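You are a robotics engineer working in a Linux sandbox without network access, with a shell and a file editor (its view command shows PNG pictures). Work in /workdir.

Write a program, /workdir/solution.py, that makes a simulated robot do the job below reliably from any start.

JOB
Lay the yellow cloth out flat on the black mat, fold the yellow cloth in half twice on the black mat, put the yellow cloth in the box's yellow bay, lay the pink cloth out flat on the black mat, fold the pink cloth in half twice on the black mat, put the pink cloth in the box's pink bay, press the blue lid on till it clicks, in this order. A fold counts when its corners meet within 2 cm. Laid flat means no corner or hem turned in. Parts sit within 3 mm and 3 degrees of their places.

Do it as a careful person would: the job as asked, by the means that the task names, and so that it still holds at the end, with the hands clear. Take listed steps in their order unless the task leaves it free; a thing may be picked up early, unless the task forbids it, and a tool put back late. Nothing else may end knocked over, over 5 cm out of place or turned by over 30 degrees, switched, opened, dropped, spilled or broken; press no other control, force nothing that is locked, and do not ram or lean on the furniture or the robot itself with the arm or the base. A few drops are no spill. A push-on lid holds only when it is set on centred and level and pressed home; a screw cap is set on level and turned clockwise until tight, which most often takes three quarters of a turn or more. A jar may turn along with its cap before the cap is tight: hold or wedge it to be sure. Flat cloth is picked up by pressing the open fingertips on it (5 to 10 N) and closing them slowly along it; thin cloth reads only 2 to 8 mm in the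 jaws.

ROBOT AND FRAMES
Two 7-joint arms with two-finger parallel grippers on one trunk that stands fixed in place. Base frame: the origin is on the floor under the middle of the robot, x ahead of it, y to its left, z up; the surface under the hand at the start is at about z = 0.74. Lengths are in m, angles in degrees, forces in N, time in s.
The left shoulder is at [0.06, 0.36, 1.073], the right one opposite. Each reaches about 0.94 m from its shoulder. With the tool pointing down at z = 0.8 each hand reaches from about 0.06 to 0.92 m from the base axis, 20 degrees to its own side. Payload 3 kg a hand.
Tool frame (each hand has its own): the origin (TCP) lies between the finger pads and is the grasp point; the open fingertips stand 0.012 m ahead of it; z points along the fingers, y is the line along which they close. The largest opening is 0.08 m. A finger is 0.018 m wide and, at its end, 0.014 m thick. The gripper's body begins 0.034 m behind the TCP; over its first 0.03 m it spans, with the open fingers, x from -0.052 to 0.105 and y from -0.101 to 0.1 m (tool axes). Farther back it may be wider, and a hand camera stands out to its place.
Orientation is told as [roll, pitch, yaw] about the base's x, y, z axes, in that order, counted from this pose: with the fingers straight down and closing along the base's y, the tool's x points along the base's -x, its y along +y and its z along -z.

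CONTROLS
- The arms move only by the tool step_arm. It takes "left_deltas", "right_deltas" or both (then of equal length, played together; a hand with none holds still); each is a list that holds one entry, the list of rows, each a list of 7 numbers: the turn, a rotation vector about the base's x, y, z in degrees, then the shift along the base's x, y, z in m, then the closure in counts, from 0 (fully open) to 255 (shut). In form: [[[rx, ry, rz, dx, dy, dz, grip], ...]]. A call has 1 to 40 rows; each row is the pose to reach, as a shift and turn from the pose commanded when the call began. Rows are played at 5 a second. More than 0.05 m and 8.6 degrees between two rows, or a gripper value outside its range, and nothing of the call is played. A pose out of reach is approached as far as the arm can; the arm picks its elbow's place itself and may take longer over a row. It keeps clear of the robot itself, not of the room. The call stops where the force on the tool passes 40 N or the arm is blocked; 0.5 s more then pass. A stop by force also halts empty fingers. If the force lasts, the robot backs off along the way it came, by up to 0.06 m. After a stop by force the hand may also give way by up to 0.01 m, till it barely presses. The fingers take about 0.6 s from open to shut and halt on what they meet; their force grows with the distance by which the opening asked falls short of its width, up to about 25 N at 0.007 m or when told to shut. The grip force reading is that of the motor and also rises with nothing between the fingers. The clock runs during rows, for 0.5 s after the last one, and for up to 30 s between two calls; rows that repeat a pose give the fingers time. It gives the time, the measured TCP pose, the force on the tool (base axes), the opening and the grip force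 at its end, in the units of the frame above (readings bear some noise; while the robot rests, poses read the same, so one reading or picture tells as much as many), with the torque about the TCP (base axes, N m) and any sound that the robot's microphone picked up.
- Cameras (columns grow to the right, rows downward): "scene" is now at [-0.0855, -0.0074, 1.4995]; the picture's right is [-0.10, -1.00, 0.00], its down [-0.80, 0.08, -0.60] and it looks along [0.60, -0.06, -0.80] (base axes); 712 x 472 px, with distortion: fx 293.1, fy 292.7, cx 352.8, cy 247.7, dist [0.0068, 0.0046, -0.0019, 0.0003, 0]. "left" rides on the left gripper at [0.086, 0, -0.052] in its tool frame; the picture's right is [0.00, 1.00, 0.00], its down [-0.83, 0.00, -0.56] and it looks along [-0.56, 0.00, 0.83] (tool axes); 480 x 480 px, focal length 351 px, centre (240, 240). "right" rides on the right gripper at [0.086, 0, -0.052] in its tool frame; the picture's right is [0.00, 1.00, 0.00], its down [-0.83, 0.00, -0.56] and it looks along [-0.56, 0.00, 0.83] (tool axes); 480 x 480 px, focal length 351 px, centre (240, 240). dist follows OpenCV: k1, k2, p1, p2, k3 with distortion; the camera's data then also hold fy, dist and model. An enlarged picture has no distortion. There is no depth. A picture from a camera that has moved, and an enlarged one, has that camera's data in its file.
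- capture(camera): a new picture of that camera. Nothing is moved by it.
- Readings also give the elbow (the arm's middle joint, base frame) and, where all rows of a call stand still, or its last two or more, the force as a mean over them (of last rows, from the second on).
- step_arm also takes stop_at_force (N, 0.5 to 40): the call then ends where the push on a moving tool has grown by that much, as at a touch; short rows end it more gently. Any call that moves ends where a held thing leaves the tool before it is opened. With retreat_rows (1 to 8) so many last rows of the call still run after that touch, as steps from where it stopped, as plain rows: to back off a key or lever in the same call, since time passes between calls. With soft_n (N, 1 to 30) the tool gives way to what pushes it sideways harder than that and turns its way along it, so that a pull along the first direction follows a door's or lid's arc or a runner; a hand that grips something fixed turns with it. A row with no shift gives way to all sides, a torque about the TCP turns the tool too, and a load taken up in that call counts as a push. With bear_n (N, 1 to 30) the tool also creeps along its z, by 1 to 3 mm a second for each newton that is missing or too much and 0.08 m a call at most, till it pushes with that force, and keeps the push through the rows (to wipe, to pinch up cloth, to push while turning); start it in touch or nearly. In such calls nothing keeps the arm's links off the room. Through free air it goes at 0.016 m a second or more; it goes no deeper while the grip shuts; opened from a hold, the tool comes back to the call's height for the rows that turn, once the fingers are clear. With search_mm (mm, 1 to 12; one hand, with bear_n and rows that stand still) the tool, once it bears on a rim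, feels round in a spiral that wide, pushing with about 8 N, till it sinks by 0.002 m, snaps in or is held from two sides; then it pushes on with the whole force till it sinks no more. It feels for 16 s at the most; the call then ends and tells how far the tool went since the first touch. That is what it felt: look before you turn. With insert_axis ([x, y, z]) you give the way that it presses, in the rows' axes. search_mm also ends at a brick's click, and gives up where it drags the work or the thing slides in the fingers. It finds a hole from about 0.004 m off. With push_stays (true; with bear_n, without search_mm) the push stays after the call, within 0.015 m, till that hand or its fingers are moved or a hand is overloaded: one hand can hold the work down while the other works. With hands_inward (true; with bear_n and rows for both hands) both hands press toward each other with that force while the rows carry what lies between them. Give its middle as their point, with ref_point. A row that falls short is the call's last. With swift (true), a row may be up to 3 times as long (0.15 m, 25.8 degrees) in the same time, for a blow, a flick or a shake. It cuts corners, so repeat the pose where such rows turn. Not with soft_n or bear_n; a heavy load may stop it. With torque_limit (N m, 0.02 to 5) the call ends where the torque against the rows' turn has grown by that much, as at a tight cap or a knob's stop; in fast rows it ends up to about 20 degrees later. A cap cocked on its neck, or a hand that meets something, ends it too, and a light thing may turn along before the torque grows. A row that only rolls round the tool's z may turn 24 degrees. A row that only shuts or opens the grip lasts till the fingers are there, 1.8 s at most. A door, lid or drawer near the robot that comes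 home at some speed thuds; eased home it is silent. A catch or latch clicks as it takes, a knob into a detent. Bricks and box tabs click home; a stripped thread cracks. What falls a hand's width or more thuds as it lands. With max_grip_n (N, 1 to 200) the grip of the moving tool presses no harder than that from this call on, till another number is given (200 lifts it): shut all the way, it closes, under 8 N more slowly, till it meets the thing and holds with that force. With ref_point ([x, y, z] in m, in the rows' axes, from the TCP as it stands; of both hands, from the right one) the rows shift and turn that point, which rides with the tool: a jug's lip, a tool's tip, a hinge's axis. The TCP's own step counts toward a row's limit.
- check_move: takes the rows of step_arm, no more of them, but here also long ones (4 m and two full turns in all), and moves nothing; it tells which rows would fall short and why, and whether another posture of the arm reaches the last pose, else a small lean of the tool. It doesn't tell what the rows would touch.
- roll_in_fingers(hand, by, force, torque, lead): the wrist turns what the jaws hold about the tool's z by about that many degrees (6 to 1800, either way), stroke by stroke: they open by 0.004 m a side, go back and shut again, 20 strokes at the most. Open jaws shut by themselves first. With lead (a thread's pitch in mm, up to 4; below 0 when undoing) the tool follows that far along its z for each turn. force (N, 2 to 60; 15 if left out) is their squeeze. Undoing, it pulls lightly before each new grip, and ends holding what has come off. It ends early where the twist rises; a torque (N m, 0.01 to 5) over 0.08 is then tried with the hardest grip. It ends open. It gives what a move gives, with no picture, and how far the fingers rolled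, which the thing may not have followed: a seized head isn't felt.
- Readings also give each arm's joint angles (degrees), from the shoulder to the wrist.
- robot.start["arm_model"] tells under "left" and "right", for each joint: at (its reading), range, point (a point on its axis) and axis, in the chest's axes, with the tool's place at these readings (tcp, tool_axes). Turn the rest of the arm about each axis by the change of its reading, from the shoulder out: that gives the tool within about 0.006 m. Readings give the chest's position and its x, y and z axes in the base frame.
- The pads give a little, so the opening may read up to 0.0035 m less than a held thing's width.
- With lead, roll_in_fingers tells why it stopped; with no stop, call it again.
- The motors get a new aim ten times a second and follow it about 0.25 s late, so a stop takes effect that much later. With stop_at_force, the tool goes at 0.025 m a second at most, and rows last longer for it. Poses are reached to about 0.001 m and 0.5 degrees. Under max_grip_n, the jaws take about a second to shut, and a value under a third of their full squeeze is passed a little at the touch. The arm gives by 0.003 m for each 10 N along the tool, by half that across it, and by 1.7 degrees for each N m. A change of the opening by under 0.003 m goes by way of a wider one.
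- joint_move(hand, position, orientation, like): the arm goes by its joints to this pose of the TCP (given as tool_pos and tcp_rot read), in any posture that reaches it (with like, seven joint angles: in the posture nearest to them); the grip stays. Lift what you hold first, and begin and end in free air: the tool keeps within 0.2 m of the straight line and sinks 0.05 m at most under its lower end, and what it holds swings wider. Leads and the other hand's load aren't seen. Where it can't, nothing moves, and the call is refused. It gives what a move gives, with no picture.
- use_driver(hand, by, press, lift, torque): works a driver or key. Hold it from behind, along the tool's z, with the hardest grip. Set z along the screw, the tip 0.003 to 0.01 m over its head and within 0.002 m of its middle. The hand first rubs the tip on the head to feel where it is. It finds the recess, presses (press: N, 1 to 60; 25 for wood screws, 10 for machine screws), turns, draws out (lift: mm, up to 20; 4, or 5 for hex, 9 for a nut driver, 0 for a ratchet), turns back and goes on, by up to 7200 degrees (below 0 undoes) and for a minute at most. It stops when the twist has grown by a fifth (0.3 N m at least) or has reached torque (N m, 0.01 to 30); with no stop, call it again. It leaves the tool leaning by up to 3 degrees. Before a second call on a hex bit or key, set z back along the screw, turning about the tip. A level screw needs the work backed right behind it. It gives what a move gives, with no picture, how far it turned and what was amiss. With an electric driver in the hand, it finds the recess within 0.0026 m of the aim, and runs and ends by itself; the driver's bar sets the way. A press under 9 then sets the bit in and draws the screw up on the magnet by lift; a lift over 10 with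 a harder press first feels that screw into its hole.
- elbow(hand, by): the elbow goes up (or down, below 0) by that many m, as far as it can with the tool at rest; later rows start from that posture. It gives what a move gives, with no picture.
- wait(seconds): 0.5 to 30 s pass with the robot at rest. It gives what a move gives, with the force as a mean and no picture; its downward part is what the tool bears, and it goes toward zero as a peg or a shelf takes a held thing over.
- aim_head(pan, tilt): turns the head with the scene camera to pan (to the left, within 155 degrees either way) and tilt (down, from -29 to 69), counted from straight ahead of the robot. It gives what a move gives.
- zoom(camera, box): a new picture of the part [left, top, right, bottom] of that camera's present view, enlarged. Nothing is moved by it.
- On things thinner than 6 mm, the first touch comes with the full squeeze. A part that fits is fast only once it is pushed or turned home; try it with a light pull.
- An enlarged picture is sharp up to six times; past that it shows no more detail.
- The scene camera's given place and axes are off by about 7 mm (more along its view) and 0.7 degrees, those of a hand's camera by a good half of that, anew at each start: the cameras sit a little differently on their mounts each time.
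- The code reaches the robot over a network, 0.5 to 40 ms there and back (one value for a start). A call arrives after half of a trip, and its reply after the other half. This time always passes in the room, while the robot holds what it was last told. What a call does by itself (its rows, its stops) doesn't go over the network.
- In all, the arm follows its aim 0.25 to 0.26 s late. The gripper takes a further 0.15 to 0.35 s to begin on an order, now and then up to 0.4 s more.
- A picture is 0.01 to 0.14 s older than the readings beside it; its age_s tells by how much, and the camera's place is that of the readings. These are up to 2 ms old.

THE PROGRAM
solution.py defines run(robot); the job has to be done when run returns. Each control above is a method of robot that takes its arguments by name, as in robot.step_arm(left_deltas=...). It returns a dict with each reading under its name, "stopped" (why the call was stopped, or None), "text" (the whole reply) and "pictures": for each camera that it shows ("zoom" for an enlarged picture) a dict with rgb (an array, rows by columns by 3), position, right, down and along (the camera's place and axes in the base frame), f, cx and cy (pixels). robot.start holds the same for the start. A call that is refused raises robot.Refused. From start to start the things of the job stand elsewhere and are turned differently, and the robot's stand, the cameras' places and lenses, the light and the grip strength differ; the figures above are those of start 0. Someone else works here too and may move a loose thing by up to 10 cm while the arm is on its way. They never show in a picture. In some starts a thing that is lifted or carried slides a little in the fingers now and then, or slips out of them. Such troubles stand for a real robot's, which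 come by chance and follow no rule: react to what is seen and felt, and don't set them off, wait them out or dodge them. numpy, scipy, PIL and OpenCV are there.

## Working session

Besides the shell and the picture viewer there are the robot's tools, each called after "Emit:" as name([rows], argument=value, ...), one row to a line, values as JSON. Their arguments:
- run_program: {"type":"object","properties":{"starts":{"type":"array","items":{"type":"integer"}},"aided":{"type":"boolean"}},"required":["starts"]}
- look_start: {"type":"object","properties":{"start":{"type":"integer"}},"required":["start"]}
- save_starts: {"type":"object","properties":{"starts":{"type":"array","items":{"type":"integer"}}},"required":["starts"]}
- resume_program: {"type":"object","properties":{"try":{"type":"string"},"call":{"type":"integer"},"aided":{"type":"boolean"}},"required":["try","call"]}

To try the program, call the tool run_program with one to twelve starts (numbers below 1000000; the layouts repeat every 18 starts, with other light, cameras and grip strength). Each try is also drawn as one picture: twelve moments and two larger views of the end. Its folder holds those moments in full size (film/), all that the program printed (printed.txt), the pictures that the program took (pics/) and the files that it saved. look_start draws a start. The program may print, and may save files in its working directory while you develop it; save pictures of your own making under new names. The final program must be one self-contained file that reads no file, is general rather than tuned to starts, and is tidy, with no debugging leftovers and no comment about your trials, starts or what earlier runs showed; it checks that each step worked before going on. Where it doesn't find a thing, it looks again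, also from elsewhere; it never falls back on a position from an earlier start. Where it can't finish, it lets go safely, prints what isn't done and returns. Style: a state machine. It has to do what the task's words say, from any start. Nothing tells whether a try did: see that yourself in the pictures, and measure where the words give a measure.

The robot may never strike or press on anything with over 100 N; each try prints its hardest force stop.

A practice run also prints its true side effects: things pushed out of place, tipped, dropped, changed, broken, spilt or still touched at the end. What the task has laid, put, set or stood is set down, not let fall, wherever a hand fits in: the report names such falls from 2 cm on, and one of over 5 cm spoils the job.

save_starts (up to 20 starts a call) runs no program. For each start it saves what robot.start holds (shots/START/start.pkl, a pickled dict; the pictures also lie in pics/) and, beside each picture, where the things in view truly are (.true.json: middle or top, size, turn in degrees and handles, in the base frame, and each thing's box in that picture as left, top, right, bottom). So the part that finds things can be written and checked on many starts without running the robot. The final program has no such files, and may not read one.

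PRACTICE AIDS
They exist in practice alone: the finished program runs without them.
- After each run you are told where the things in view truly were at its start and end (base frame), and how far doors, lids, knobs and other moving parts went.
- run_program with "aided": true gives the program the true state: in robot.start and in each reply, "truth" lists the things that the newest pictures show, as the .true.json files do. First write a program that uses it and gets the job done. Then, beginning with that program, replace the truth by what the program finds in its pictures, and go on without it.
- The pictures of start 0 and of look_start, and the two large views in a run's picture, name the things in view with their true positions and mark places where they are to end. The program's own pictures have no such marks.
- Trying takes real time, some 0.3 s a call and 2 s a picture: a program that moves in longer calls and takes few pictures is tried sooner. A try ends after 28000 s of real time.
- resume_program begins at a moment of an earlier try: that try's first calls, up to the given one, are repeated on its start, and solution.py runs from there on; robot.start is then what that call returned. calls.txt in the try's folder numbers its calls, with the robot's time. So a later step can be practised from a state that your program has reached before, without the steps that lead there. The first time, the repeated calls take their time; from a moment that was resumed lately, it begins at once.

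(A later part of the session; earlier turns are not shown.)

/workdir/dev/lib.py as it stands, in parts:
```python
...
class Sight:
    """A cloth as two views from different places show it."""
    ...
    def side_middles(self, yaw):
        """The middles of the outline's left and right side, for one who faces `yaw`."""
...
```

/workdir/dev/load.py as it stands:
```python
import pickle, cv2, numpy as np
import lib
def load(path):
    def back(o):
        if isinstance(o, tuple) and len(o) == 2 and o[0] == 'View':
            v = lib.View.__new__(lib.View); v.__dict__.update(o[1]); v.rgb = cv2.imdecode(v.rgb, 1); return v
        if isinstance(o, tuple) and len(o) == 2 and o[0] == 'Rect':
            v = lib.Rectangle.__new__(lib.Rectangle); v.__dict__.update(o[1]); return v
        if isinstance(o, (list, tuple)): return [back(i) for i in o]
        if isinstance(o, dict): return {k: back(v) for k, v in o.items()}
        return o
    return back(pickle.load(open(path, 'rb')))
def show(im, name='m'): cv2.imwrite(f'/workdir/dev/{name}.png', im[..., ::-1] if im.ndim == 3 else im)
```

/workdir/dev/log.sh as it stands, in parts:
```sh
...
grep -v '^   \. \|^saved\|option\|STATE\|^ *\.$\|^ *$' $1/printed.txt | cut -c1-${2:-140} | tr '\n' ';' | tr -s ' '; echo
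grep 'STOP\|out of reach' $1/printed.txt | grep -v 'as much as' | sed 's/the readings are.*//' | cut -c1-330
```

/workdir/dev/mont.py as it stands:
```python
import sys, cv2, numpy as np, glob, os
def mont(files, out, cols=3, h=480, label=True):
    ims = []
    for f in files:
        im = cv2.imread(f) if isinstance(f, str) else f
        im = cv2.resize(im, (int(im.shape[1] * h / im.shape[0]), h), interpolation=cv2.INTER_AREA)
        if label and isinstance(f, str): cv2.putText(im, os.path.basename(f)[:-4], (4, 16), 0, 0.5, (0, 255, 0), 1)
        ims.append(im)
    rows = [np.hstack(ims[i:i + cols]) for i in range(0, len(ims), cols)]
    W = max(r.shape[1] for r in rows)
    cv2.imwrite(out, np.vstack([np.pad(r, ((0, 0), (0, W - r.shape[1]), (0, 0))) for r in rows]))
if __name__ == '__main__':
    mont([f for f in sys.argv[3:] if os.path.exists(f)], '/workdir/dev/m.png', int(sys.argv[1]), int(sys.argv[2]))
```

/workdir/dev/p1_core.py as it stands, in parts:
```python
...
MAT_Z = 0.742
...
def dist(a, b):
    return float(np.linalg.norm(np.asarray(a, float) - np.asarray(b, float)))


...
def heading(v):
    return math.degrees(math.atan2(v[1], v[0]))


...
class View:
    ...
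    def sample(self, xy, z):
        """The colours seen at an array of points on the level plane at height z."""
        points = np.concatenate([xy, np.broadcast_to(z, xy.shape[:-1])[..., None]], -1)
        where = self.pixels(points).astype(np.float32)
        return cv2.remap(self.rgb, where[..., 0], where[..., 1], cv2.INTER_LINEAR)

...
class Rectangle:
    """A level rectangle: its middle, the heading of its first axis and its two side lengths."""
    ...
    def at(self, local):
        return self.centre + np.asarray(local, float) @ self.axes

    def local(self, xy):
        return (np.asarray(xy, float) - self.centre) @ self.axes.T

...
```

Emit:
run_program(starts=[0,4])

```text
start 0: the program ran to its end; ended at 2689 s after 2325 calls; force stops 0; side effects: none; picture: runs/042_start0/film.png
truly, at the start (base frame, m): yellow cloth middle [0.38, 0.386, 0.761]; black mat top [0.445, 0.02, 0.742], turned -90.0 degrees; box's yellow bay top [0.367, -0.255, 0.744], turned -90.0 degrees; pink cloth middle [0.594, 0.35, 0.757]; box's pink bay top [0.542, -0.255, 0.744], turned -90.0 degrees; blue lid middle [0.491, -0.479, 0.757], turned -87.0 degrees; grey wipe box middle [0.455, -0.255, 0.76], turned -90.0 degrees; folded work t-shirt middle [0.475, 0.678, 0.769], turned -89.0 degrees; folded work t-shirt middle [0.471, 0.668, 0.749], turned -91.0 degrees
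truly, at the end (base frame, m): yellow cloth middle [0.372, -0.257, 0.752]; black mat top [0.445, 0.02, 0.742], turned -90.0 degrees; box's yellow bay top [0.368, -0.254, 0.744], turned -90.0 degrees; pink cloth middle [0.542, -0.211, 0.762]; box's pink bay top [0.543, -0.254, 0.744], turned -90.0 degrees; blue lid middle [0.491, -0.479, 0.757], turned -87.0 degrees; grey wipe box middle [0.455, -0.254, 0.76], turned -90.0 degrees; folded work t-shirt middle [0.475, 0.678, 0.769], turned -89.0 degrees; folded work t-shirt middle [0.471, 0.668, 0.749], turned -91.0 degrees
                                                                                                                                                                                                                                                                                                                                                                                                                                                                                                                                                                                                                                                                                                                                                                                                                                                                                                                                                                                                                                                                                                                                                                                                                                                                                                                                                                                                                                                                                                                                                                                                                                                                                                                                                                                                                                                                                          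                                                                                                                                                                                                                                                                                                                                                                                                                                                                                                                                                                                                                                                                                                        .

start 4: the program ran to its end; ended at 1222 s after 1149 calls; force stops 1, the hardest at 40 N; side effects: none; picture: runs/042_start4/film.png
truly, at the start (base frame, m): yellow cloth middle [0.571, 0.36, 0.76]; black mat top [0.645, 0.07, 0.742], turned -90.0 degrees; box's yellow bay top [0.567, -0.205, 0.744], turned -90.0 degrees; pink cloth middle [0.795, 0.372, 0.757]; box's pink bay top [0.742, -0.205, 0.744], turned -90.0 degrees; blue lid middle [0.743, -0.412, 0.757], turned -85.0 degrees; grey wipe box middle [0.655, -0.205, 0.76], turned -90.0 degrees
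truly, at the end (base frame, m): yellow cloth middle [0.626, 0.078, 0.743]; black mat top [0.645, 0.07, 0.742], turned -90.0 degrees; box's yellow bay top [0.567, -0.205, 0.744], turned -90.0 degrees; pink cloth middle [0.795, 0.372, 0.757]; box's pink bay top [0.742, -0.205, 0.744], turned -90.0 degrees; blue lid middle [0.743, -0.412, 0.757], turned -85.0 degrees; grey wipe box middle [0.655, -0.205, 0.76], turned -90.0 degrees
                                                                                                                                                                                                                                                                                                                                                                                                                                                                                                                                                                                                                                                                                                                                                                                                                                                                                                                                                                                                                                                                                                                                                                                                                                                                                                                                                                                                                                                                                                                                                                                                                                                                                                                                                                                                                                                                                                                                                                                                                                            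                                                                                                                                                                                                                                                                                                                                                                                                                                                                                                                                                      .
```

```bash
cd /workdir/dev; for d in ../runs/042_start0 ../runs/042_start4; do grep -v '^   \. \|^saved\|RESTORE\|^ *\.$\|^ *$\|^widths\|^lifted\|^span\|^spot\|flat?' $d/printed.txt | sed 's/STATE flatten/F/; s/ yaw.*fill/ f/; s/ at \[.*//; s/area //' | cut -c1-90 | tr '\n' ';' | tr -s ' ' | cut -c1-9000; echo; grep 'STOP\|out of reach' $d/printed.txt | grep -v 'as much as' | sed 's/the readings are.*//' | cut -c1-300 | head -5; done
```

```text
STATE survey 1 t 0;calib mat [ 0.4454 0.0194 -0.0084 0.3103] rms 0.27 [100, 100, 98, 100, 100] [-6.3, -6.2,;outline [0.455, -0.254] -0.487 [0.3471, 0.1716] [24, 24, 24, 24];STATE begin_cloth 1 t 12;F 1 t 19; drag 2;F 2 t 46; 0.0181 [0.144 0.1758] f 0.715; spread 3;F 3 t 78; 0.0440 [0.2229 0.2453] f 0.804; spread 4;F 4 t 114; 0.0468 [0.2091 0.2575] f 0.870; spread 5;F 5 t 149; 0.0548 [0.228 0.2598] f 0.926; slide 6;F 6 t 166; 0.0645 [0.2577 0.2565] f 0.976; flat 7;STATE fold_once 1 t 169; 0.0315 [0.2596 0.1259] f 0.964;STATE fold_again 1 t 208; 0.0317 [0.2611 0.1282] f 0.947; 0.0188 [0.1575 0.1584] f 0.755;F 7 t 250; drag 10;F 8 t 286; 0.0219 [0.132 0.2678] f 0.620; spread 11;F 9 t 321; 0.0252 [0.1649 0.2207] f 0.692; spread 12;F 10 t 356; 0.0270 [0.1643 0.295 ] f 0.558; spread 13;F 11 t 390; 0.0413 [0.2133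 0.2528] f 0.767; spread 14;F 12 t 426; 0.0494 [0.229 0.2519] f 0.856; slide 15;F 13 t 446; 0.0605 [0.2581 0.2527] f 0.927; slide 16;F 14 t 461; 0.0626 [0.2594 0.2556] f 0.944; slide 17;F 15 t 476; 0.0632 [0.2604 0.2564] f 0.946; spread 18;F 16 t 504; 0.0556 [0.2282 0.2591] f 0.940; slide 19;F 17 t 521; 0.0654 [0.2587 0.2582] f 0.980; flat 20;STATE fold_once 2 t 524; 0.0325 [0.2676 0.1291] f 0.941;STATE fold_again 2 t 563; 0.0316 [0.2662 0.1255] f 0.947; 0.0199 [0.1766 0.1585] f 0.711;F 18 t 604; drag 23;F 19 t 641; 0.0185 [0.1129 0.2568] f 0.639; spread 24;F 20 t 673; 0.0161 [0.0814 0.2687] f 0.736; drag 25;F 21 t 704; 0.0233 [0.1294 0.2809] f 0.640; spread 26;F 22 t 740; 0.0244 [0.1283 0.2458] f 0.775; spread 27;F 23 t 777; 0.0227 [0.1235 0.3095] f 0.593; spread 28;F 24 t 809; 0.0455 [0.2099 0.2456] f 0.883; spread 29;F 25 t 844; 0.0545 [0.2222 0.2574] f 0.954; slide 30;F 26 t 861; 0.0643 [0.2577 0.2565] f 0.972; flat 31;STATE fold_once 3 t 863; 0.0309 [0.2572 0.1265] f 0.949;STATE fold_again 3 t 892; 0.0309 [0.2567 0.1269] f 0.950; 0.0153 [0.1251 0.1284] f 0.952;STATE stow 1 t 934;outline [0.4551, -0.2546] -0.552 [0.3472, 0.1725] [24, 24, 24, 24];scooped 0.0064;outline [0.4551, -0.2547] -0.5511 [0.3471, 0.1725] [24, 24, 24, 20]; 0.0224 [0.1551 0.1504] f 0.960;STATE begin_cloth 1 t 972;F 1 t 978; drag 38;F 2 t 1005; 0.0130 [0.1962 0.1256] f 0.528; drag 39;F 3 t 1034; 0.0238 [0.3092 0.1202] f 0.640; spread 40;F 4 t 1067; 0.0382 [0.2336 0.2088] f 0.783; spread 41;F 5 t 1102; 0.0479 [0.2204 0.2355] f 0.922; slide 42;F 6 t 1120; 0.0571 [0.2579 0.2419] f 0.915; slide 43;F 7 t 1135; 0.0586 [0.2579 0.2463] f 0.922; slide 44;F 8 t 1150; 0.0600 [0.2565 0.2496] f 0.938; spread 45;F 9 t 1179; 0.0546 [0.2245 0.2582] f 0.942; slide 46;F 10 t 1197; 0.0635 [0.2571 0.2576] f 0.959; slide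 47;F 11 t 1211; 0.0653 [0.2572 0.2589] f 0.981; flat 48;STATE fold_once 1 t 1214; 0.0320 [0.2599 0.1289] f 0.956;STATE fold_again 1 t 1242; 0.0319 [0.2584 0.1293] f 0.956; 0.0163 [0.1286 0.1368] f 0.927;STATE stow 1 t 1284;outline [0.4549, -0.2548] -0.5257 [0.3472, 0.1725] [24, 24, 24, 15];scooped 0.0031;outline [0.455, -0.2547] -0.5029 [0.3475, 0.1726] [24, 24, 24, 22]; 0.0225 [0.1642 0.1592] f 0.861;F 12 t 1326; fetch 54;F 13 t 1347; 0.0219 [0.1636 0.1595] f 0.838; fetch 55;F 14 t 1376; 0.0208 [0.1651 0.1578] f 0.796; fetch 56;F 15 t 1404; 0.0204 [0.1644 0.1578] f 0.786; fetch 57;F 16 t 1432; 0.0195 [0.1635 0.1574] f 0.758; fetch 58;F 17 t 1458; 0.0192 [0.1642 0.1567] f 0.745; fetch 59;F 18 t 1489; 0.0190 [0.1642 0.1576] f 0.734; fetch 60;F 19 t 1517; 0.0188 [0.1648 0.157 ] f 0.726; fetch 61;F 20 t 1545; 0.0186 [0.1647 0.1568] f 0.721; fetch 62;F 21 t 1574; 0.0178 [0.165 0.1567] f 0.688; fetch 63;F 22 t 1601; 0.0170 [0.1651 0.1563] f 0.658; fetch 64;F 23 t 1627; 0.0170 [0.1656 0.1559] f 0.660; fetch 65;F 24 t 1653; 0.0171 [0.1651 0.1565] f 0.664; fetch 66;F 25 t 1682; 0.0171 [0.1655 0.1564] f 0.661; fetch 67;F 26 t 1710; 0.0171 [0.165 0.1566] f 0.661; fetch 68;F 27 t 1738; 0.0170 [0.1655 0.1558] f 0.659; fetch 69;F 28 t 1769; 0.0164 [0.1652 0.1561] f 0.637; fetch 70;F 29 t 1798; 0.0158 [0.166 0.1557] f 0.610; fetch 71;F 30 t 1825; 0.0151 [0.1645 0.154 ] f 0.597; fetch 72;F 31 t 1853; 0.0150 [0.1651 0.1561] f 0.583; fetch 73;F 32 t 1884;flatten: a pose was out of reach;F 33 t 1893;flatten: a pose was out of reach;F 34 t 1902; 0.0144 [0.1651 0.1556] f 0.560; fetch 74;F 35 t 1934; 0.0146 [0.1653 0.156 ] f 0.567; fetch 75;F 36 t 1965; 0.0142 [0.1647 0.1553] f 0.556; fetch 76;F 37 t 1997;flatten: a pose was out of reach;F 38 t 2006; 0.0139 [0.1652 0.1549] f 0.544; fetch 77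;F 39 t 2036; 0.0141 [0.1622 0.1551] f 0.558; fetch 78;F 40 t 2066; 0.0144 [0.1627 0.1551] f 0.569; fetch 79;F 41 t 2094; 0.0141 [0.1594 0.1549] f 0.571; fetch 80;F 42 t 2126; 0.0138 [0.1613 0.1549] f 0.554; fetch 81;F 43 t 2154; 0.0139 [0.159 0.1551] f 0.563; fetch 82;F 44 t 2184; 0.0142 [0.1591 0.1544] f 0.579; fetch 83;F 45 t 2213; 0.0139 [0.1572 0.1541] f 0.573; fetch 84;F 46 t 2245; 0.0136 [0.156 0.1555] f 0.563; fetch 85;F 47 t 2278; 0.0137 [0.1552 0.1546] f 0.571; fetch 86;F 48 t 2309; 0.0136 [0.1556 0.1549] f 0.564; fetch 87;F 49 t 2339; 0.0128 [0.1579 0.1542] f 0.525; fetch 88;F 50 t 2374; 0.0140 [0.1593 0.1542] f 0.570; fetch 89;F 51 t 2403; 0.0134 [0.16 0.1497] f 0.558; fetch 90;F 52 t 2431; 0.0135 [0.1579 0.1506] f 0.567; fetch 91;F 53 t 2461; 0.0132 [0.1568 0.1501] f 0.560; fetch 92;F 54 t 2490; 0.0129 [0.1512 0.1534] f 0.557; fetch 93;F 55 t 2518; 0.0128 [0.1504 0.1513] f 0.561; fetch 94;F 56 t 2546; 0.0128 [0.1502 0.1538] f 0.554; fetch 95;F 57 t 2573; 0.0148 [0.1513 0.1549] f 0.634; fetch 96;F 58 t 2602; 0.0142 [0.1506 0.153 ] f 0.615; fetch 97;F 59 t 2632; 0.0146 [0.1538 0.1507] f 0.630; fetch 98;F 60 t 2662; 0.0149 [0.1538 0.154 ] f 0.628; fetch 99;Not done: folding the pink cloth and putting it in its bay; pressing the lid on;

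   . t=411.4 r737 L [0.319, 0.112, 0.79] [0, 0, -12] F[0, -1, 0] w0.0034 g8 R [0.488, 0.072, 0.809] [0, 0, 169] F[-1, 0, 0] w0.0028 g8   left hand out of reach, approached as far as the arm can: row 1 (row 1: the arm would meet the other arm; short by 0.018 m and 0.0 degrees)
   . t=958.4 r1698 L [0.449, 0.482, 1.08] [0, 0, 0] F[0, 0, 0] w0.0795 g0 R [0.315, -0.303, 0.788] [0, 0, -46] F[0, 0, 0] w0.0201 g0   right hand out of reach, approached as far as the arm can: row 2 (row 2: joint 4 at its end (1 is at the shoulder); short by 0.014 m and 0.0 degrees)
   . t=1608.2 r2788 L [0.45, 0.481, 1.076] [0, 0, 0] F[0, 0, 0] w0.0797 g0 R [0.614, -0.146, 0.994] [-19, 36, 0] F[-1, 1, 0] w0.0799 g0 {'swift': True}  right hand out of reach, approached as far as the arm can: row 3 (row 3: joint 1 at its end (1 is at the shoulder); short by 0.003 m and 1.0 degree
   . t=1832.6 r3193 L [0.454, 0.474, 1.081] [0, 0, 0] F[0, -1, 0] w0.0797 g0 R [0.614, -0.147, 0.994] [-19, 36, 0] F[0, -2, 0] w0.0800 g0 {'swift': True}  right hand out of reach, approached as far as the arm can: row 3 (row 3: joint 1 at its end (1 is at the shoulder); short by 0.004 m and 1.0 degr
   . t=1860.8 r3247 L [0.45, 0.479, 1.081] [0, 0, 0] F[-1, -1, 0] w0.0797 g0 R [0.612, -0.139, 0.988] [-19, 36, 0] F[-1, 0, -1] w0.0800 g0 {'swift': True}  right hand out of reach, approached as far as the arm can: row 3 (row 3: joint 1 at its end (1 is at the shoulder); short by 0.004 m and 1.0 deg
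STATE survey 1 t 0;calib mat [0.6454 0.069 0.0024 0.3076] rms 0.25 [100, 100, 100, 100, 100] [1.3, -9.9, -4.;outline [0.655, -0.2058] 0.1324 [0.3436, 0.171] [24, 24, 24, 21];STATE begin_cloth 1 t 13;F 1 t 21; drag 2;F 2 t 49; 0.0277 [0.3116 0.1355] f 0.656; spread 3;F 3 t 96; 0.0283 [0.1676 0.3201] f 0.528; spread 4;F 4 t 127; 0.0549 [0.2443 0.2541] f 0.884; slide 5;F 5 t 145; 0.0636 [0.2578 0.2573] f 0.959; slide 6;F 6 t 161; 0.0637 [0.2588 0.2586] f 0.952; slide 7;F 7 t 175; 0.0641 [0.2605 0.257 ] f 0.958; spread 8;F 8 t 202; 0.0554 [0.2264 0.2576] f 0.950; slide 9;F 9 t 220; 0.0645 [0.2558 0.258 ] f 0.977; slide 10;F 10 t 235; 0.0648 [0.2581 0.2588] f 0.970; slide 11;F 11 t 250; 0.0647 [0.257 0.2594] f 0.970; spread 12;F 12 t 280; 0.0550 [0.2214 0.2576] f 0.964; slide 13;F 13 t 297; 0.0645 [0.2565 0.2575] f 0.977; slide 14;F 14 t 312; 0.0645 [0.2572 0.2578] f 0.972; slide 15;F 15 t 326; 0.0647 [0.258 0.2576] f 0.974; spread 16;F 16 t 357; 0.0549 [0.2274 0.2581] f 0.935; slide 17;F 17 t 373; 0.0644 [0.2568 0.2581] f 0.972; slide 18;F 18 t 390; 0.0646 [0.2582 0.2581] f 0.970; slide 19;F 19 t 407; 0.0647 [0.2568 0.259 ] f 0.973; spread 20;F 20 t 437; 0.0543 [0.2224 0.2572] f 0.949; slide 21;F 21 t 455; 0.0644 [0.2562 0.2583] f 0.974; slide 22;F 22 t 470; 0.0646 [0.2565 0.2574] f 0.978; slide 23;F 23 t 485; 0.0647 [0.2578 0.2586] f 0.971; spread 24;F 24 t 512; 0.0542 [0.2202 0.258 ] f 0.954; slide 25;F 25 t 529; 0.0647 [0.2563 0.2581] f 0.978; slide 26;F 26 t 544; 0.0648 [0.2577 0.2586] f 0.973; slide 27;F 27 t 560; 0.0647 [0.2571 0.2583] f 0.974; spread 28;F 28 t 589; 0.0541 [0.2222 0.2569] f 0.947; slide 29;F 29 t 608; 0.0643 [0.256 0.2581] f 0.973; slide 30;F 30 t 624; 0.0640 [0.2568 0.2581] f 0.966; slide 31;F 31 t 640; 0.0642 [0.2563 0.2577] f 0.973; spread 32;F 32 t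 670; 0.0539 [0.2244 0.2558] f 0.939; slide 33;F 33 t 686; 0.0644 [0.2556 0.2583] f 0.975; slide 34;F 34 t 702; 0.0646 [0.2574 0.2583] f 0.972; slide 35;F 35 t 717; 0.0646 [0.2571 0.2576] f 0.975; spread 36;F 36 t 746; 0.0536 [0.221 0.258] f 0.940; slide 37;F 37 t 763; 0.0644 [0.2561 0.2584] f 0.973; slide 38;F 38 t 778; 0.0648 [0.2581 0.2579] f 0.973; slide 39;F 39 t 792; 0.0647 [0.2579 0.2583] f 0.972; spread 40;F 40 t 820; 0.0539 [0.2211 0.2579] f 0.945; slide 41;F 41 t 838; 0.0644 [0.2558 0.258 ] f 0.975; slide 42;F 42 t 854; 0.0648 [0.2574 0.2575] f 0.978; slide 43;F 43 t 868; 0.0648 [0.2573 0.2583] f 0.975; spread 44;F 44 t 899; 0.0532 [0.2193 0.2575] f 0.943; slide 45;F 45 t 917; 0.0646 [0.2562 0.2584] f 0.975; slide 46;F 46 t 933; 0.0647 [0.2574 0.2585] f 0.972; slide 47;F 47 t 948; 0.0650 [0.2579 0.2578] f 0.977; spread 48;F 48 t 977; 0.0546 [0.2226 0.2581] f 0.950; slide 49;F 49 t 995; 0.0648 [0.2568 0.2577] f 0.979; slide 50;F 50 t 1010; 0.0647 [0.2574 0.2578] f 0.976; slide 51;F 51 t 1024; 0.0649 [0.2574 0.2584] f 0.976; spread 52;F 52 t 1055; 0.0540 [0.2221 0.258 ] f 0.942; slide 53;F 53 t 1072; 0.0642 [0.2553 0.2586] f 0.972; slide 54;F 54 t 1086; 0.0645 [0.257 0.2568] f 0.978; slide 55;F 55 t 1101; 0.0647 [0.2572 0.2571] f 0.978; spread 56;F 56 t 1129; 0.0537 [0.2183 0.2577] f 0.954; slide 57;F 57 t 1147; 0.0646 [0.2558 0.2587] f 0.976; slide 58;F 58 t 1163; 0.0648 [0.2573 0.258 ] f 0.977; slide 59;F 59 t 1177; 0.0647 [0.2576 0.2572] f 0.977; spread 60;F 60 t 1206; 0.0553 [0.2284 0.2582] f 0.938; slide 61;Not done: folding the yellow cloth and putting it in its bay; folding the pink cloth and p;

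   . t=111.8 r195 L [0.703, 0.116, 0.757] [0, 0, -132] F[1, 0, 2] w0.0208 g0 R [0.578, -0.059, 0.754] [0, 0, 68] F[-1, 1, 0] w0.0354 g0 {'bear_n': 5, 'max_grip_n': 9} STOP:stopped in row 1 (right hand): the force on the tool passed its limit at 40 N (
```

```bash
cd /workdir/dev; grep 'flat?' ../runs/042_start4/printed.txt | cut -c30- | sed -n '1,14p'; echo; grep 'flat?' ../runs/042_start0/printed.txt | cut -c30-; ls ../runs/042_start0 | grep -v pkl | head -90 | tr '\n' ' '; d=../runs/042_start0; python3 mont.py 4 380 $d/09_notch.jpg $d/10_packet.jpg $d/22_notch.jpg $d/23_packet.jpg $d/33_notch.jpg $d/34_packet.jpg $d/34_corner.jpg $d/37_bay.jpg $d/37_corner.jpg $d/50_notch.jpg $d/51_packet.jpg $d/51_corner.jpg $d/54_bay.jpg $d/54_corner.jpg $d/55_fetch.jpg $d/70_fetch.jpg
```

```text
.0203 [0.2477, 0.2301, 0.2555, 0.253] 0.0086 [0.95, 0.11, 0.96, 0.89]
.0221 [0.2503, 0.2295, 0.2553, 0.2551] 0.0074 [0.94, 0.1, 0.95, 0.88]
.0224 [0.2513, 0.2299, 0.255, 0.2559] 0.0096 [0.95, 0.15, 0.96, 0.92]
.0215 [0.252, 0.184, 0.2525, 0.2166] 0.0078 [0.27, 0.1, 0.96, 0.63]
.0213 [0.2523, 0.2302, 0.2563, 0.2489] 0.0179 [0.96, 0.14, 0.95, 0.84]
.0235 [0.2556, 0.2307, 0.2566, 0.2542] 0.0165 [0.97, 0.09, 0.96, 0.91]
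.0218 [0.2555, 0.2318, 0.2574, 0.2516] 0.018 [0.94, 0.13, 0.96, 0.92]
.0205 [0.2512, 0.2305, 0.2547, 0.2518] 0.0162 [0.95, 0.11, 0.96, 0.9]
.0206 [0.254, 0.2321, 0.2537, 0.253] 0.0169 [0.96, 0.13, 0.96, 0.93]
.0212 [0.2541, 0.231, 0.255, 0.2545] 0.0163 [0.97, 0.11, 0.95, 0.92]
.0208 [0.2527, 0.2304, 0.2578, 0.2497] 0.0179 [0.97, 0.13, 0.95, 0.86]
.0213 [0.2546, 0.2325, 0.2549, 0.2537] 0.0164 [0.95, 0.12, 0.97, 0.91]
.0229 [0.2536, 0.2299, 0.2567, 0.2514] 0.0166 [0.95, 0.1, 0.95, 0.87]
.0195 [0.2529, 0.2325, 0.2555, 0.252] 0.0188 [0.97, 0.16, 0.96, 0.89]

.0043 [0.2535, 0.2504, 0.254, 0.2485] 0.0033 [0.89, 0.95, 0.94, 0.96]
.0089 [0.2516, 0.2408, 0.2229, 0.2548] 0.0129 [0.33, 0.14, 0.96, 0.97]
.0084 [0.2546, 0.2523, 0.2262, 0.2574] 0.0158 [0.96, 0.74, 0.95, 0.97]
.0103 [0.2539, 0.2539, 0.2246, 0.2559] 0.0206 [0.95, 0.75, 0.96, 0.95]
.0089 [0.2547, 0.2144, 0.2463, 0.2149] 0.016 [0.25, 0.91, 0.96, 0.41]
.0049 [0.2543, 0.251, 0.2526, 0.2549] 0.0053 [0.95, 0.95, 0.96, 0.97]
.006 [0.2497, 0.2494, 0.2455, 0.2482] 0.0077 [0.91, 0.95, 0.56, 0.93]
.016 [0.2405, 0.2432, 0.2112, 0.2516] 0.0289 [0.96, 0.41, 0.96, 0.97]
.0126 [0.2446, 0.2421, 0.2228, 0.2508] 0.0182 [0.96, 0.13, 0.95, 0.95]
.0118 [0.2458, 0.2455, 0.2277, 0.2505] 0.0189 [0.97, 0.03, 0.96, 0.96]
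.0116 [0.255, 0.2534, 0.246, 0.2525] 0.0062 [0.97, 0.95, 0.96, 0.97]
.0034 [0.256, 0.2557, 0.255, 0.2528] 0.0038 [0.97, 0.96, 0.96, 0.96]
02_drag.jpg 03_spread.jpg 04_spread.jpg 05_spread.jpg 06_slide.jpg 07_flat.jpg 08_strip.jpg 09_notch.jpg 10_drag.jpg 10_packet.jpg 11_spread.jpg 12_spread.jpg 13_spread.jpg 14_spread.jpg 15_slide.jpg 16_slide.jpg 17_slide.jpg 18_spread.jpg 19_slide.jpg 20_flat.jpg 21_strip.jpg 22_notch.jpg 23_drag.jpg 23_packet.jpg 24_spread.jpg 25_drag.jpg 26_spread.jpg 27_spread.jpg 28_spread.jpg 29_spread.jpg 30_slide.jpg 31_flat.jpg 32_strip.jpg 33_notch.jpg 34_corner.jpg 34_packet.jpg 37_bay.jpg 37_corner.jpg 38_drag.jpg 39_drag.jpg 40_spread.jpg 41_spread.jpg 42_slide.jpg 43_slide.jpg 44_slide.jpg 45_spread.jpg 46_slide.jpg 47_slide.jpg 48_flat.jpg 49_strip.jpg 50_notch.jpg 51_corner.jpg 51_packet.jpg 54_bay.jpg 54_corner.jpg 54_fetch.jpg 55_fetch.jpg 56_fetch.jpg 57_fetch.jpg 58_fetch.jpg 59_fetch.jpg 60_fetch.jpg 61_fetch.jpg 62_fetch.jpg 63_fetch.jpg 64_fetch.jpg 65_fetch.jpg 66_fetch.jpg 67_fetch.jpg 68_fetch.jpg 69_fetch.jpg 70_fetch.jpg 71_fetch.jpg 72_fetch.jpg 73_fetch.jpg 74_fetch.jpg 75_fetch.jpg 76_fetch.jpg 77_fetch.jpg 78_fetch.jpg 79_fetch.jpg 80_fetch.jpg 81_fetch.jpg 82_fetch.jpg 83_fetch.jpg 84_fetch.jpg 85_fetch.jpg 86_fetch.jpg 87_fetch.jpg 88_fetch.jpg 
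```

View /workdir/dev/m.png

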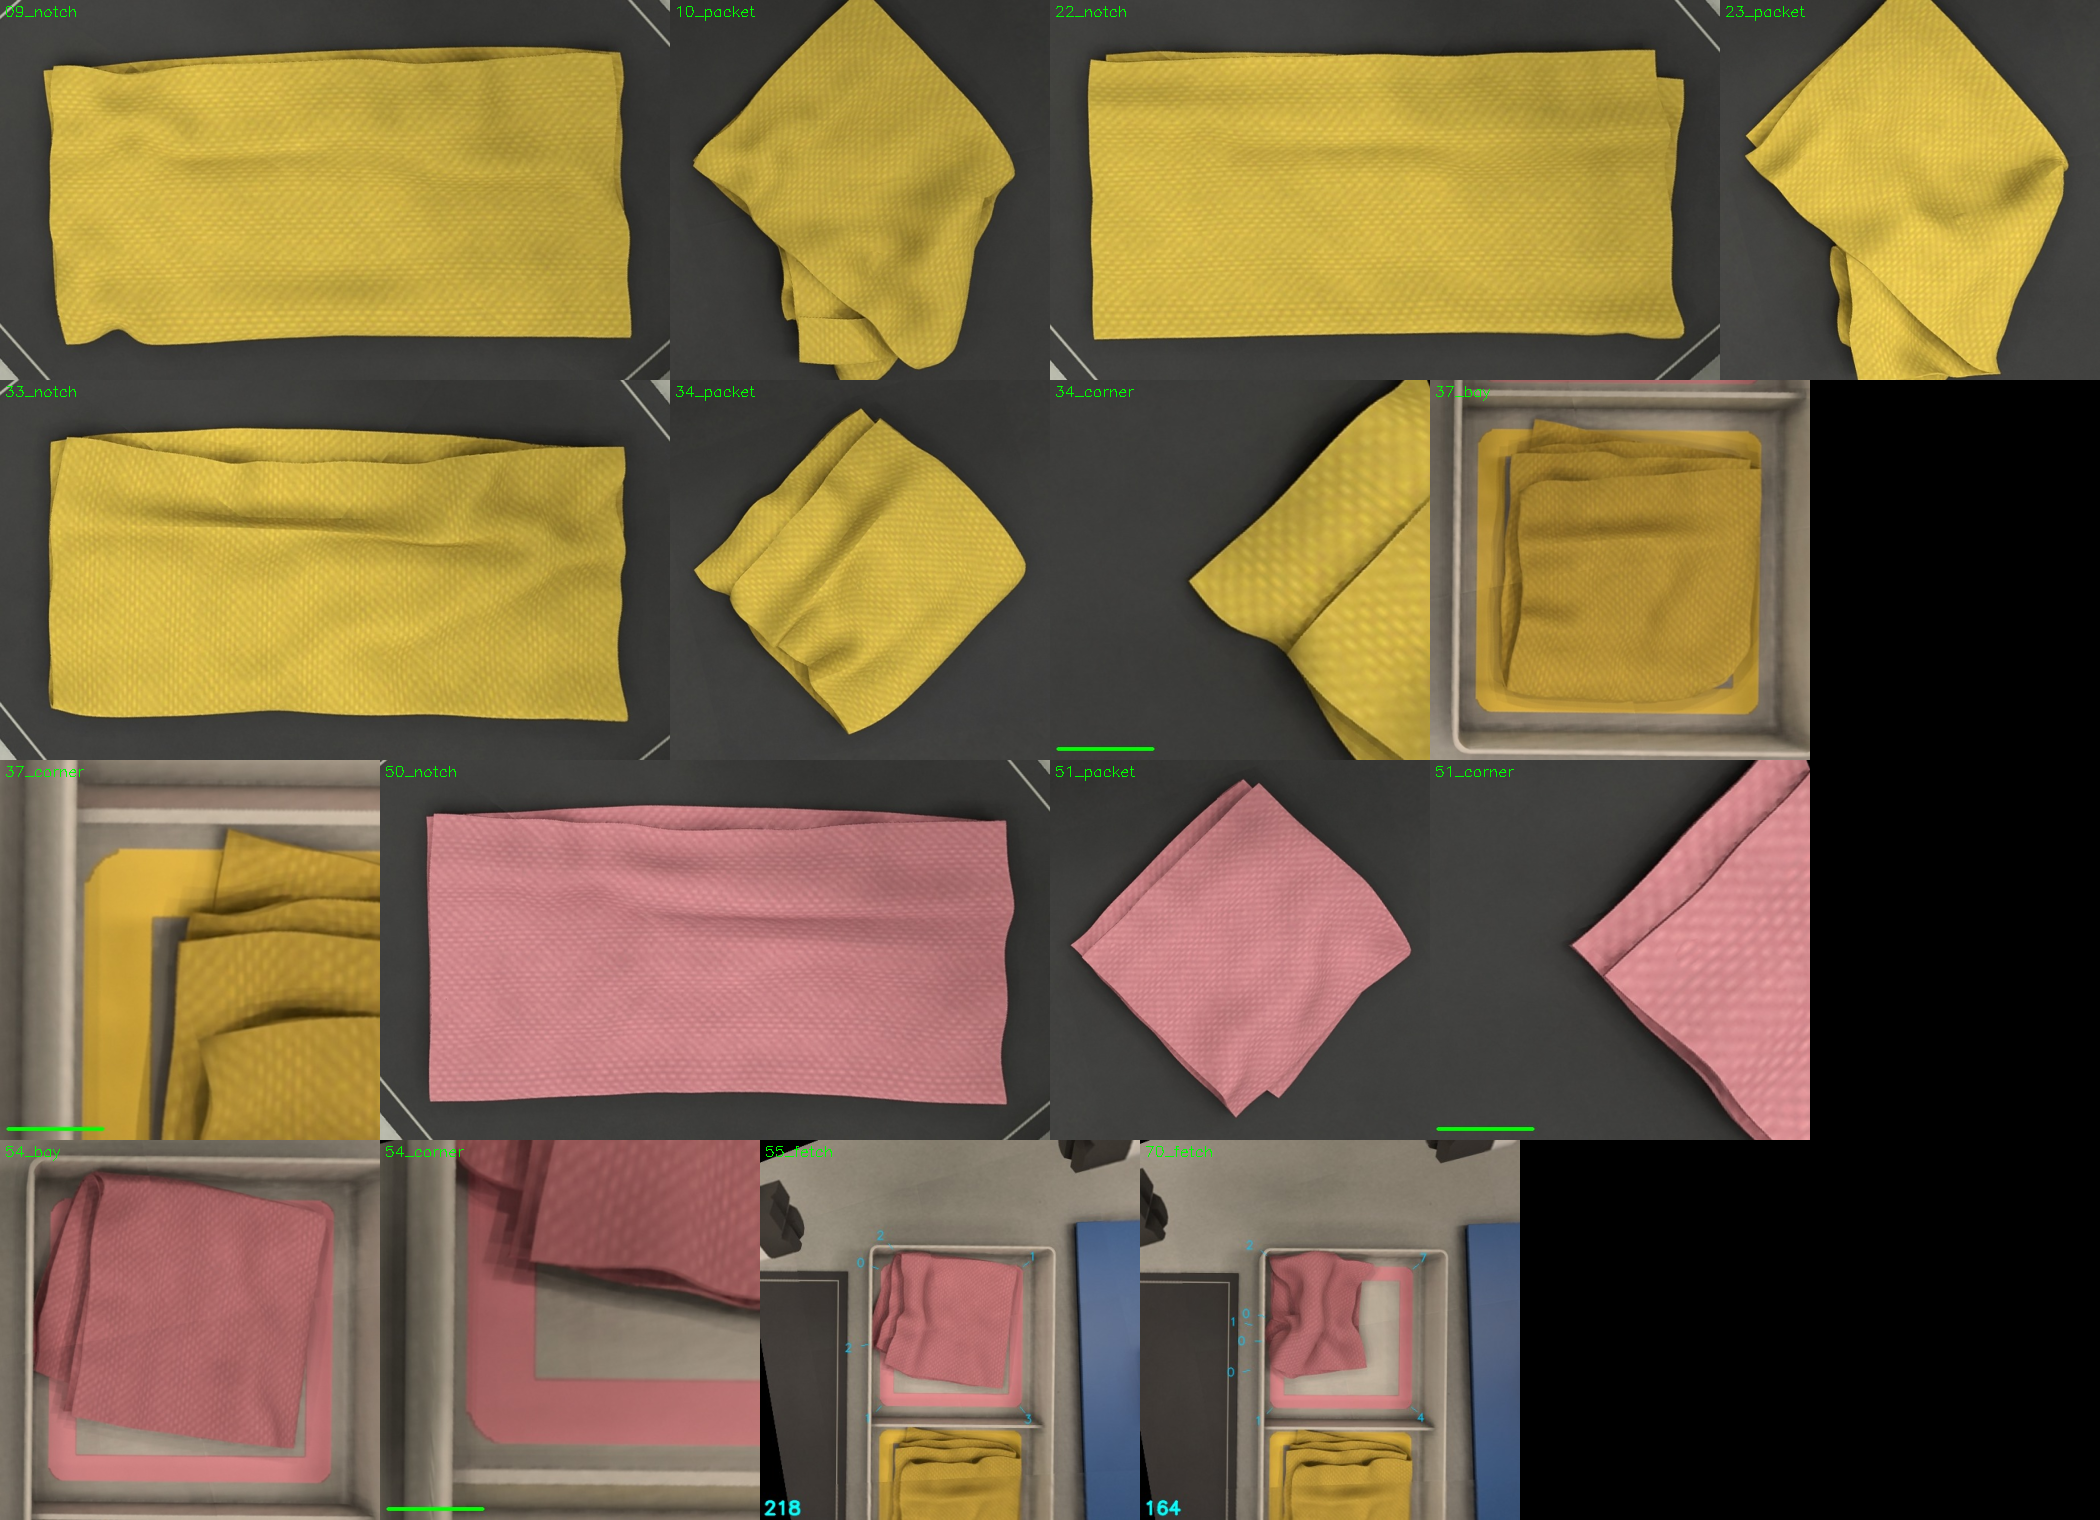

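```bash
cd /workdir/dev; awk '/STATE fold_again/{n++; p=1} /STATE (flatten|stow)/{p=0} p&&n<=1' ../runs/042_start0/printed.txt | cut -c1-175 | grep -v saved; grep -A3 'widths' ../runs/042_start0/printed.txt >/dev/null; awk '/STATE fold_again/{n++; p=1} /STATE (flatten|stow)/{p=0} p' ../runs/042_start0/printed.txt | grep '^widths\|^lifted'; d=../runs/042_start4; python3 mont.py 4 440 $d/06_slide.jpg $d/10_slide.jpg $d/14_slide.jpg $d/50_slide.jpg
```

```text
STATE fold_again 1 t 208
   . t=213.1 r377 L [0.487, 0.137, 1.031] [-25, 36, 0] F[0, 0, 0] w0.0340 g0 R [0.485, -0.1, 1.032] [25, 36, 0] F[1, 0, 1] w0.0800 g0 {'max_grip_n': 200} 
   . t=215.6 r378 L [0.484, 0.062, 0.814] [0, 10, -130] F[0, 0, 1] w0.0340 g0 R [0.447, -0.48, 1.079] [0, 0, 0] F[1, 0, 0] w0.0800 g0 {'swift': True} 
   . t=216.7 r379 L [0.482, 0.063, 0.76] [0, 10, -129] F[0, 0, 0] w0.0340 g0 R [0.446, -0.48, 1.079] [0, 0, 0] F[0, 0, 0] w0.0800 g0  
   . t=217.8 r381 L [0.483, 0.063, 0.758] [0, 10, -129] F[-1, 1, 4] w0.0340 g0 R [0.446, -0.48, 1.079] [0, 0, 0] F[0, 0, 0] w0.0800 g0 {'bear_n': 4} 
   . t=218.8 r383 L [0.476, 0.052, 0.758] [0, 10, -129] F[1, 0, 3] w0.0340 g0 R [0.447, -0.48, 1.079] [0, 0, 0] F[1, 1, 0] w0.0800 g0 {'bear_n': 4} 
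   . t=219.9 r385 L [0.476, 0.052, 0.826] [0, 10, -129] F[-1, 0, 0] w0.0340 g0 R [0.447, -0.48, 1.079] [0, 0, 0] F[0, -1, -1] w0.0800 g0  
   . t=222.6 r386 L [0.488, 0.137, 1.033] [-25, 37, 0] F[-1, 0, 0] w0.0797 g0 R [0.486, -0.1, 1.032] [25, 37, 0] F[0, 0, -1] w0.0800 g0 {'swift': True} 
   area 0.0317 [0.2611 0.1282] yaw -42 fill 0.947 at [0.444 0.017]
   . t=227.9 r397 L [0.487, 0.137, 1.033] [-25, 37, 0] F[0, 0, 0] w0.0342 g0 R [0.486, -0.1, 1.032] [25, 37, 0] F[0, -1, 0] w0.0340 g0 {'max_grip_n': 200} 
   . t=230.8 r399 L [0.478, 0.062, 0.828] [0, -15, -129] F[0, 0, 0] w0.0342 g0 R [0.415, -0.022, 0.828] [0, -15, 51] F[0, 0, 0] w0.0340 g0 {'swift': True} 
   . t=232.2 r400 L [0.479, 0.061, 0.76] [0, -15, -129] F[1, 0, 0] w0.0342 g0 R [0.414, -0.023, 0.76] [0, -15, 51] F[0, -1, 0] w0.0340 g0  
   . t=233.3 r403 L [0.479, 0.06, 0.758] [0, -15, -129] F[0, 0, 3] w0.0342 g0 R [0.414, -0.023, 0.758] [0, -15, 51] F[-2, -1, 10] w0.0337 g0 {'bear_n': 5} 
   . t=237.1 r411 L [0.479, 0.06, 0.758] [0, -15, -129] F[1, 1, 5] w0.0025 g10 R [0.413, -0.023, 0.758] [0, -15, 51] F[0, 0, 5] w0.0027 g9 {'bear_n': 5, 'max_grip_n': 9} 
widths [0.0025, 0.0027]
   . t=238.2 r414 L [0.477, 0.06, 0.766] [0, -15, -129] F[0, 0, 0] w0.0025 g11 R [0.413, -0.023, 0.769] [0, -15, 51] F[-1, 1, -1] w0.0027 g9  
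lifted [0.0025, 0.0027]
   . t=239.8 r417 L [0.479, 0.06, 0.898] [0, -15, -129] F[0, 0, 0] w0.0025 g11 R [0.415, -0.024, 0.897] [0, -15, 51] F[1, 0, 0] w0.0025 g8  
   . t=241.7 r422 L [0.4, 0.145, 0.9] [0, -15, -135] F[0, 0, 0] w0.0025 g11 R [0.328, 0.073, 0.899] [0, -15, 45] F[0, 0, 0] w0.0025 g9  
   . t=244.2 r430 L [0.523, 0.027, 0.764] [0, -15, -135] F[0, 0, 0] w0.0025 g11 R [0.45, -0.049, 0.763] [0, -15, 45] F[-1, 1, 2] w0.0025 g8  
   . t=245.3 r432 L [0.523, 0.027, 0.763] [0, -15, -135] F[0, -2, 0] w0.0294 g0 R [0.45, -0.05, 0.762] [0, -15, 45] F[1, 0, -1] w0.0306 g0  
   . t=246.5 r434 L [0.525, 0.028, 0.844] [0, -15, -135] F[0, 0, 1] w0.0294 g0 R [0.451, -0.051, 0.841] [0, -15, 45] F[0, 0, -1] w0.0306 g0  
   . t=249.6 r436 L [0.485, 0.138, 1.03] [-25, 36, 0] F[0, 0, 0] w0.0799 g0 R [0.486, -0.099, 1.031] [25, 36, 0] F[0, 0, 0] w0.0801 g0 {'swift': True} 
   area 0.0188 [0.1575 0.1584] yaw 44 fill 0.755 at [0.423 0.02 ]
widths [0.0025, 0.0027]
lifted [0.0025, 0.0027]
widths [0.0025, 0.0021]
lifted [0.0025, 0.0021]
widths [0.0052, 0.003]
lifted [0.004, 0.0025]
widths [0.004, 0.0039]
lifted [0.004, 0.0023]
```

View /workdir/dev/m.png

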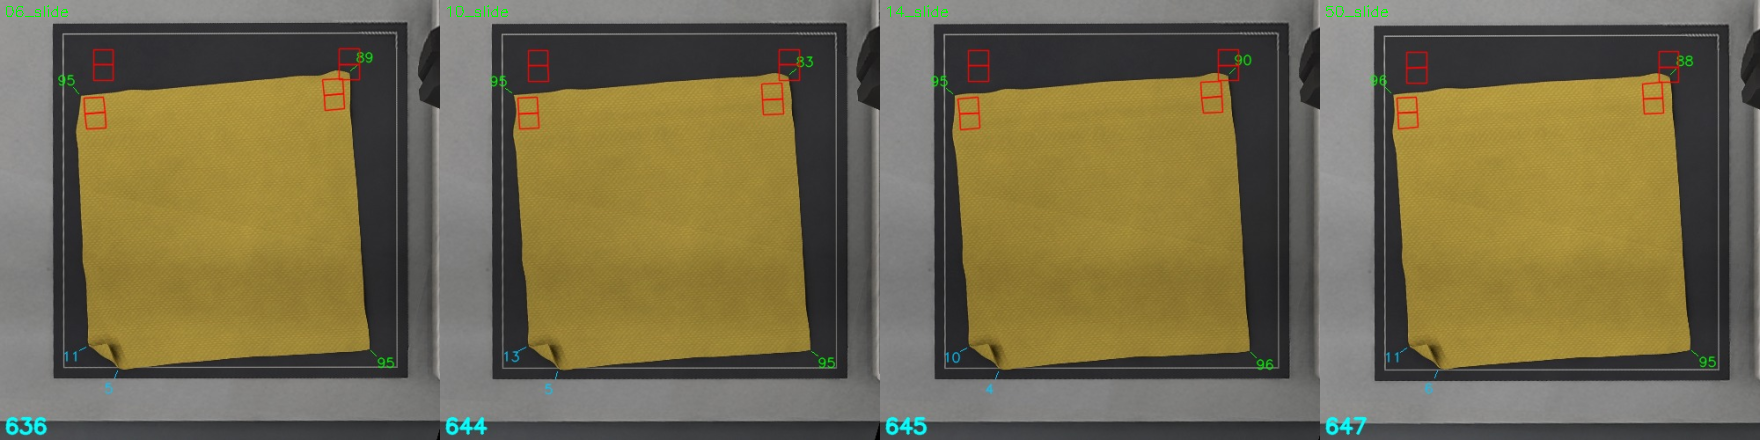

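```bash
cd /workdir/dev; cat > t1.py <<'E'
from load import *; from lib import *
rows=[]
for pair in ((8,9),(21,22),(32,33),(49,50)):
    ims=[]; r=None
    for n in pair:
        d=load('../runs/042_start0/%02d_sight.pkl'%n); s=Sight(d['views'],d['colour'])
        hem,spine=s.side_middles(-40)
        if r is None: r=Rectangle(hem,heading(hem-spine)-90,(0,0))
        print(n, r.local(hem).round(4), dist(hem,spine))
        u,v=np.meshgrid(np.arange(-0.06,0.06,0.00025),np.arange(0.01,-0.04,-0.00025))
        ims+= [w.sample(r.at(np.stack([u,v],-1)),MAT_Z+0.003) for w in s.views]
    rows.append(np.hstack(ims))
show(np.vstack(rows))
E
python3 t1.py
```

```text
8 [0. 0.] 0.12262915717251428
9 [-0.0007 -0.0006] 0.12318676861849447
21 [0. 0.] 0.12478083435733564
22 [-0.0005 -0.0056] 0.11930181110735039
32 [0. 0.] 0.12449953510873639
33 [-0.0016 -0.0001] 0.12448071589559877
49 [0. 0.] 0.12435683704714014
50 [-0.0017 -0.0001] 0.12441073406566129
```

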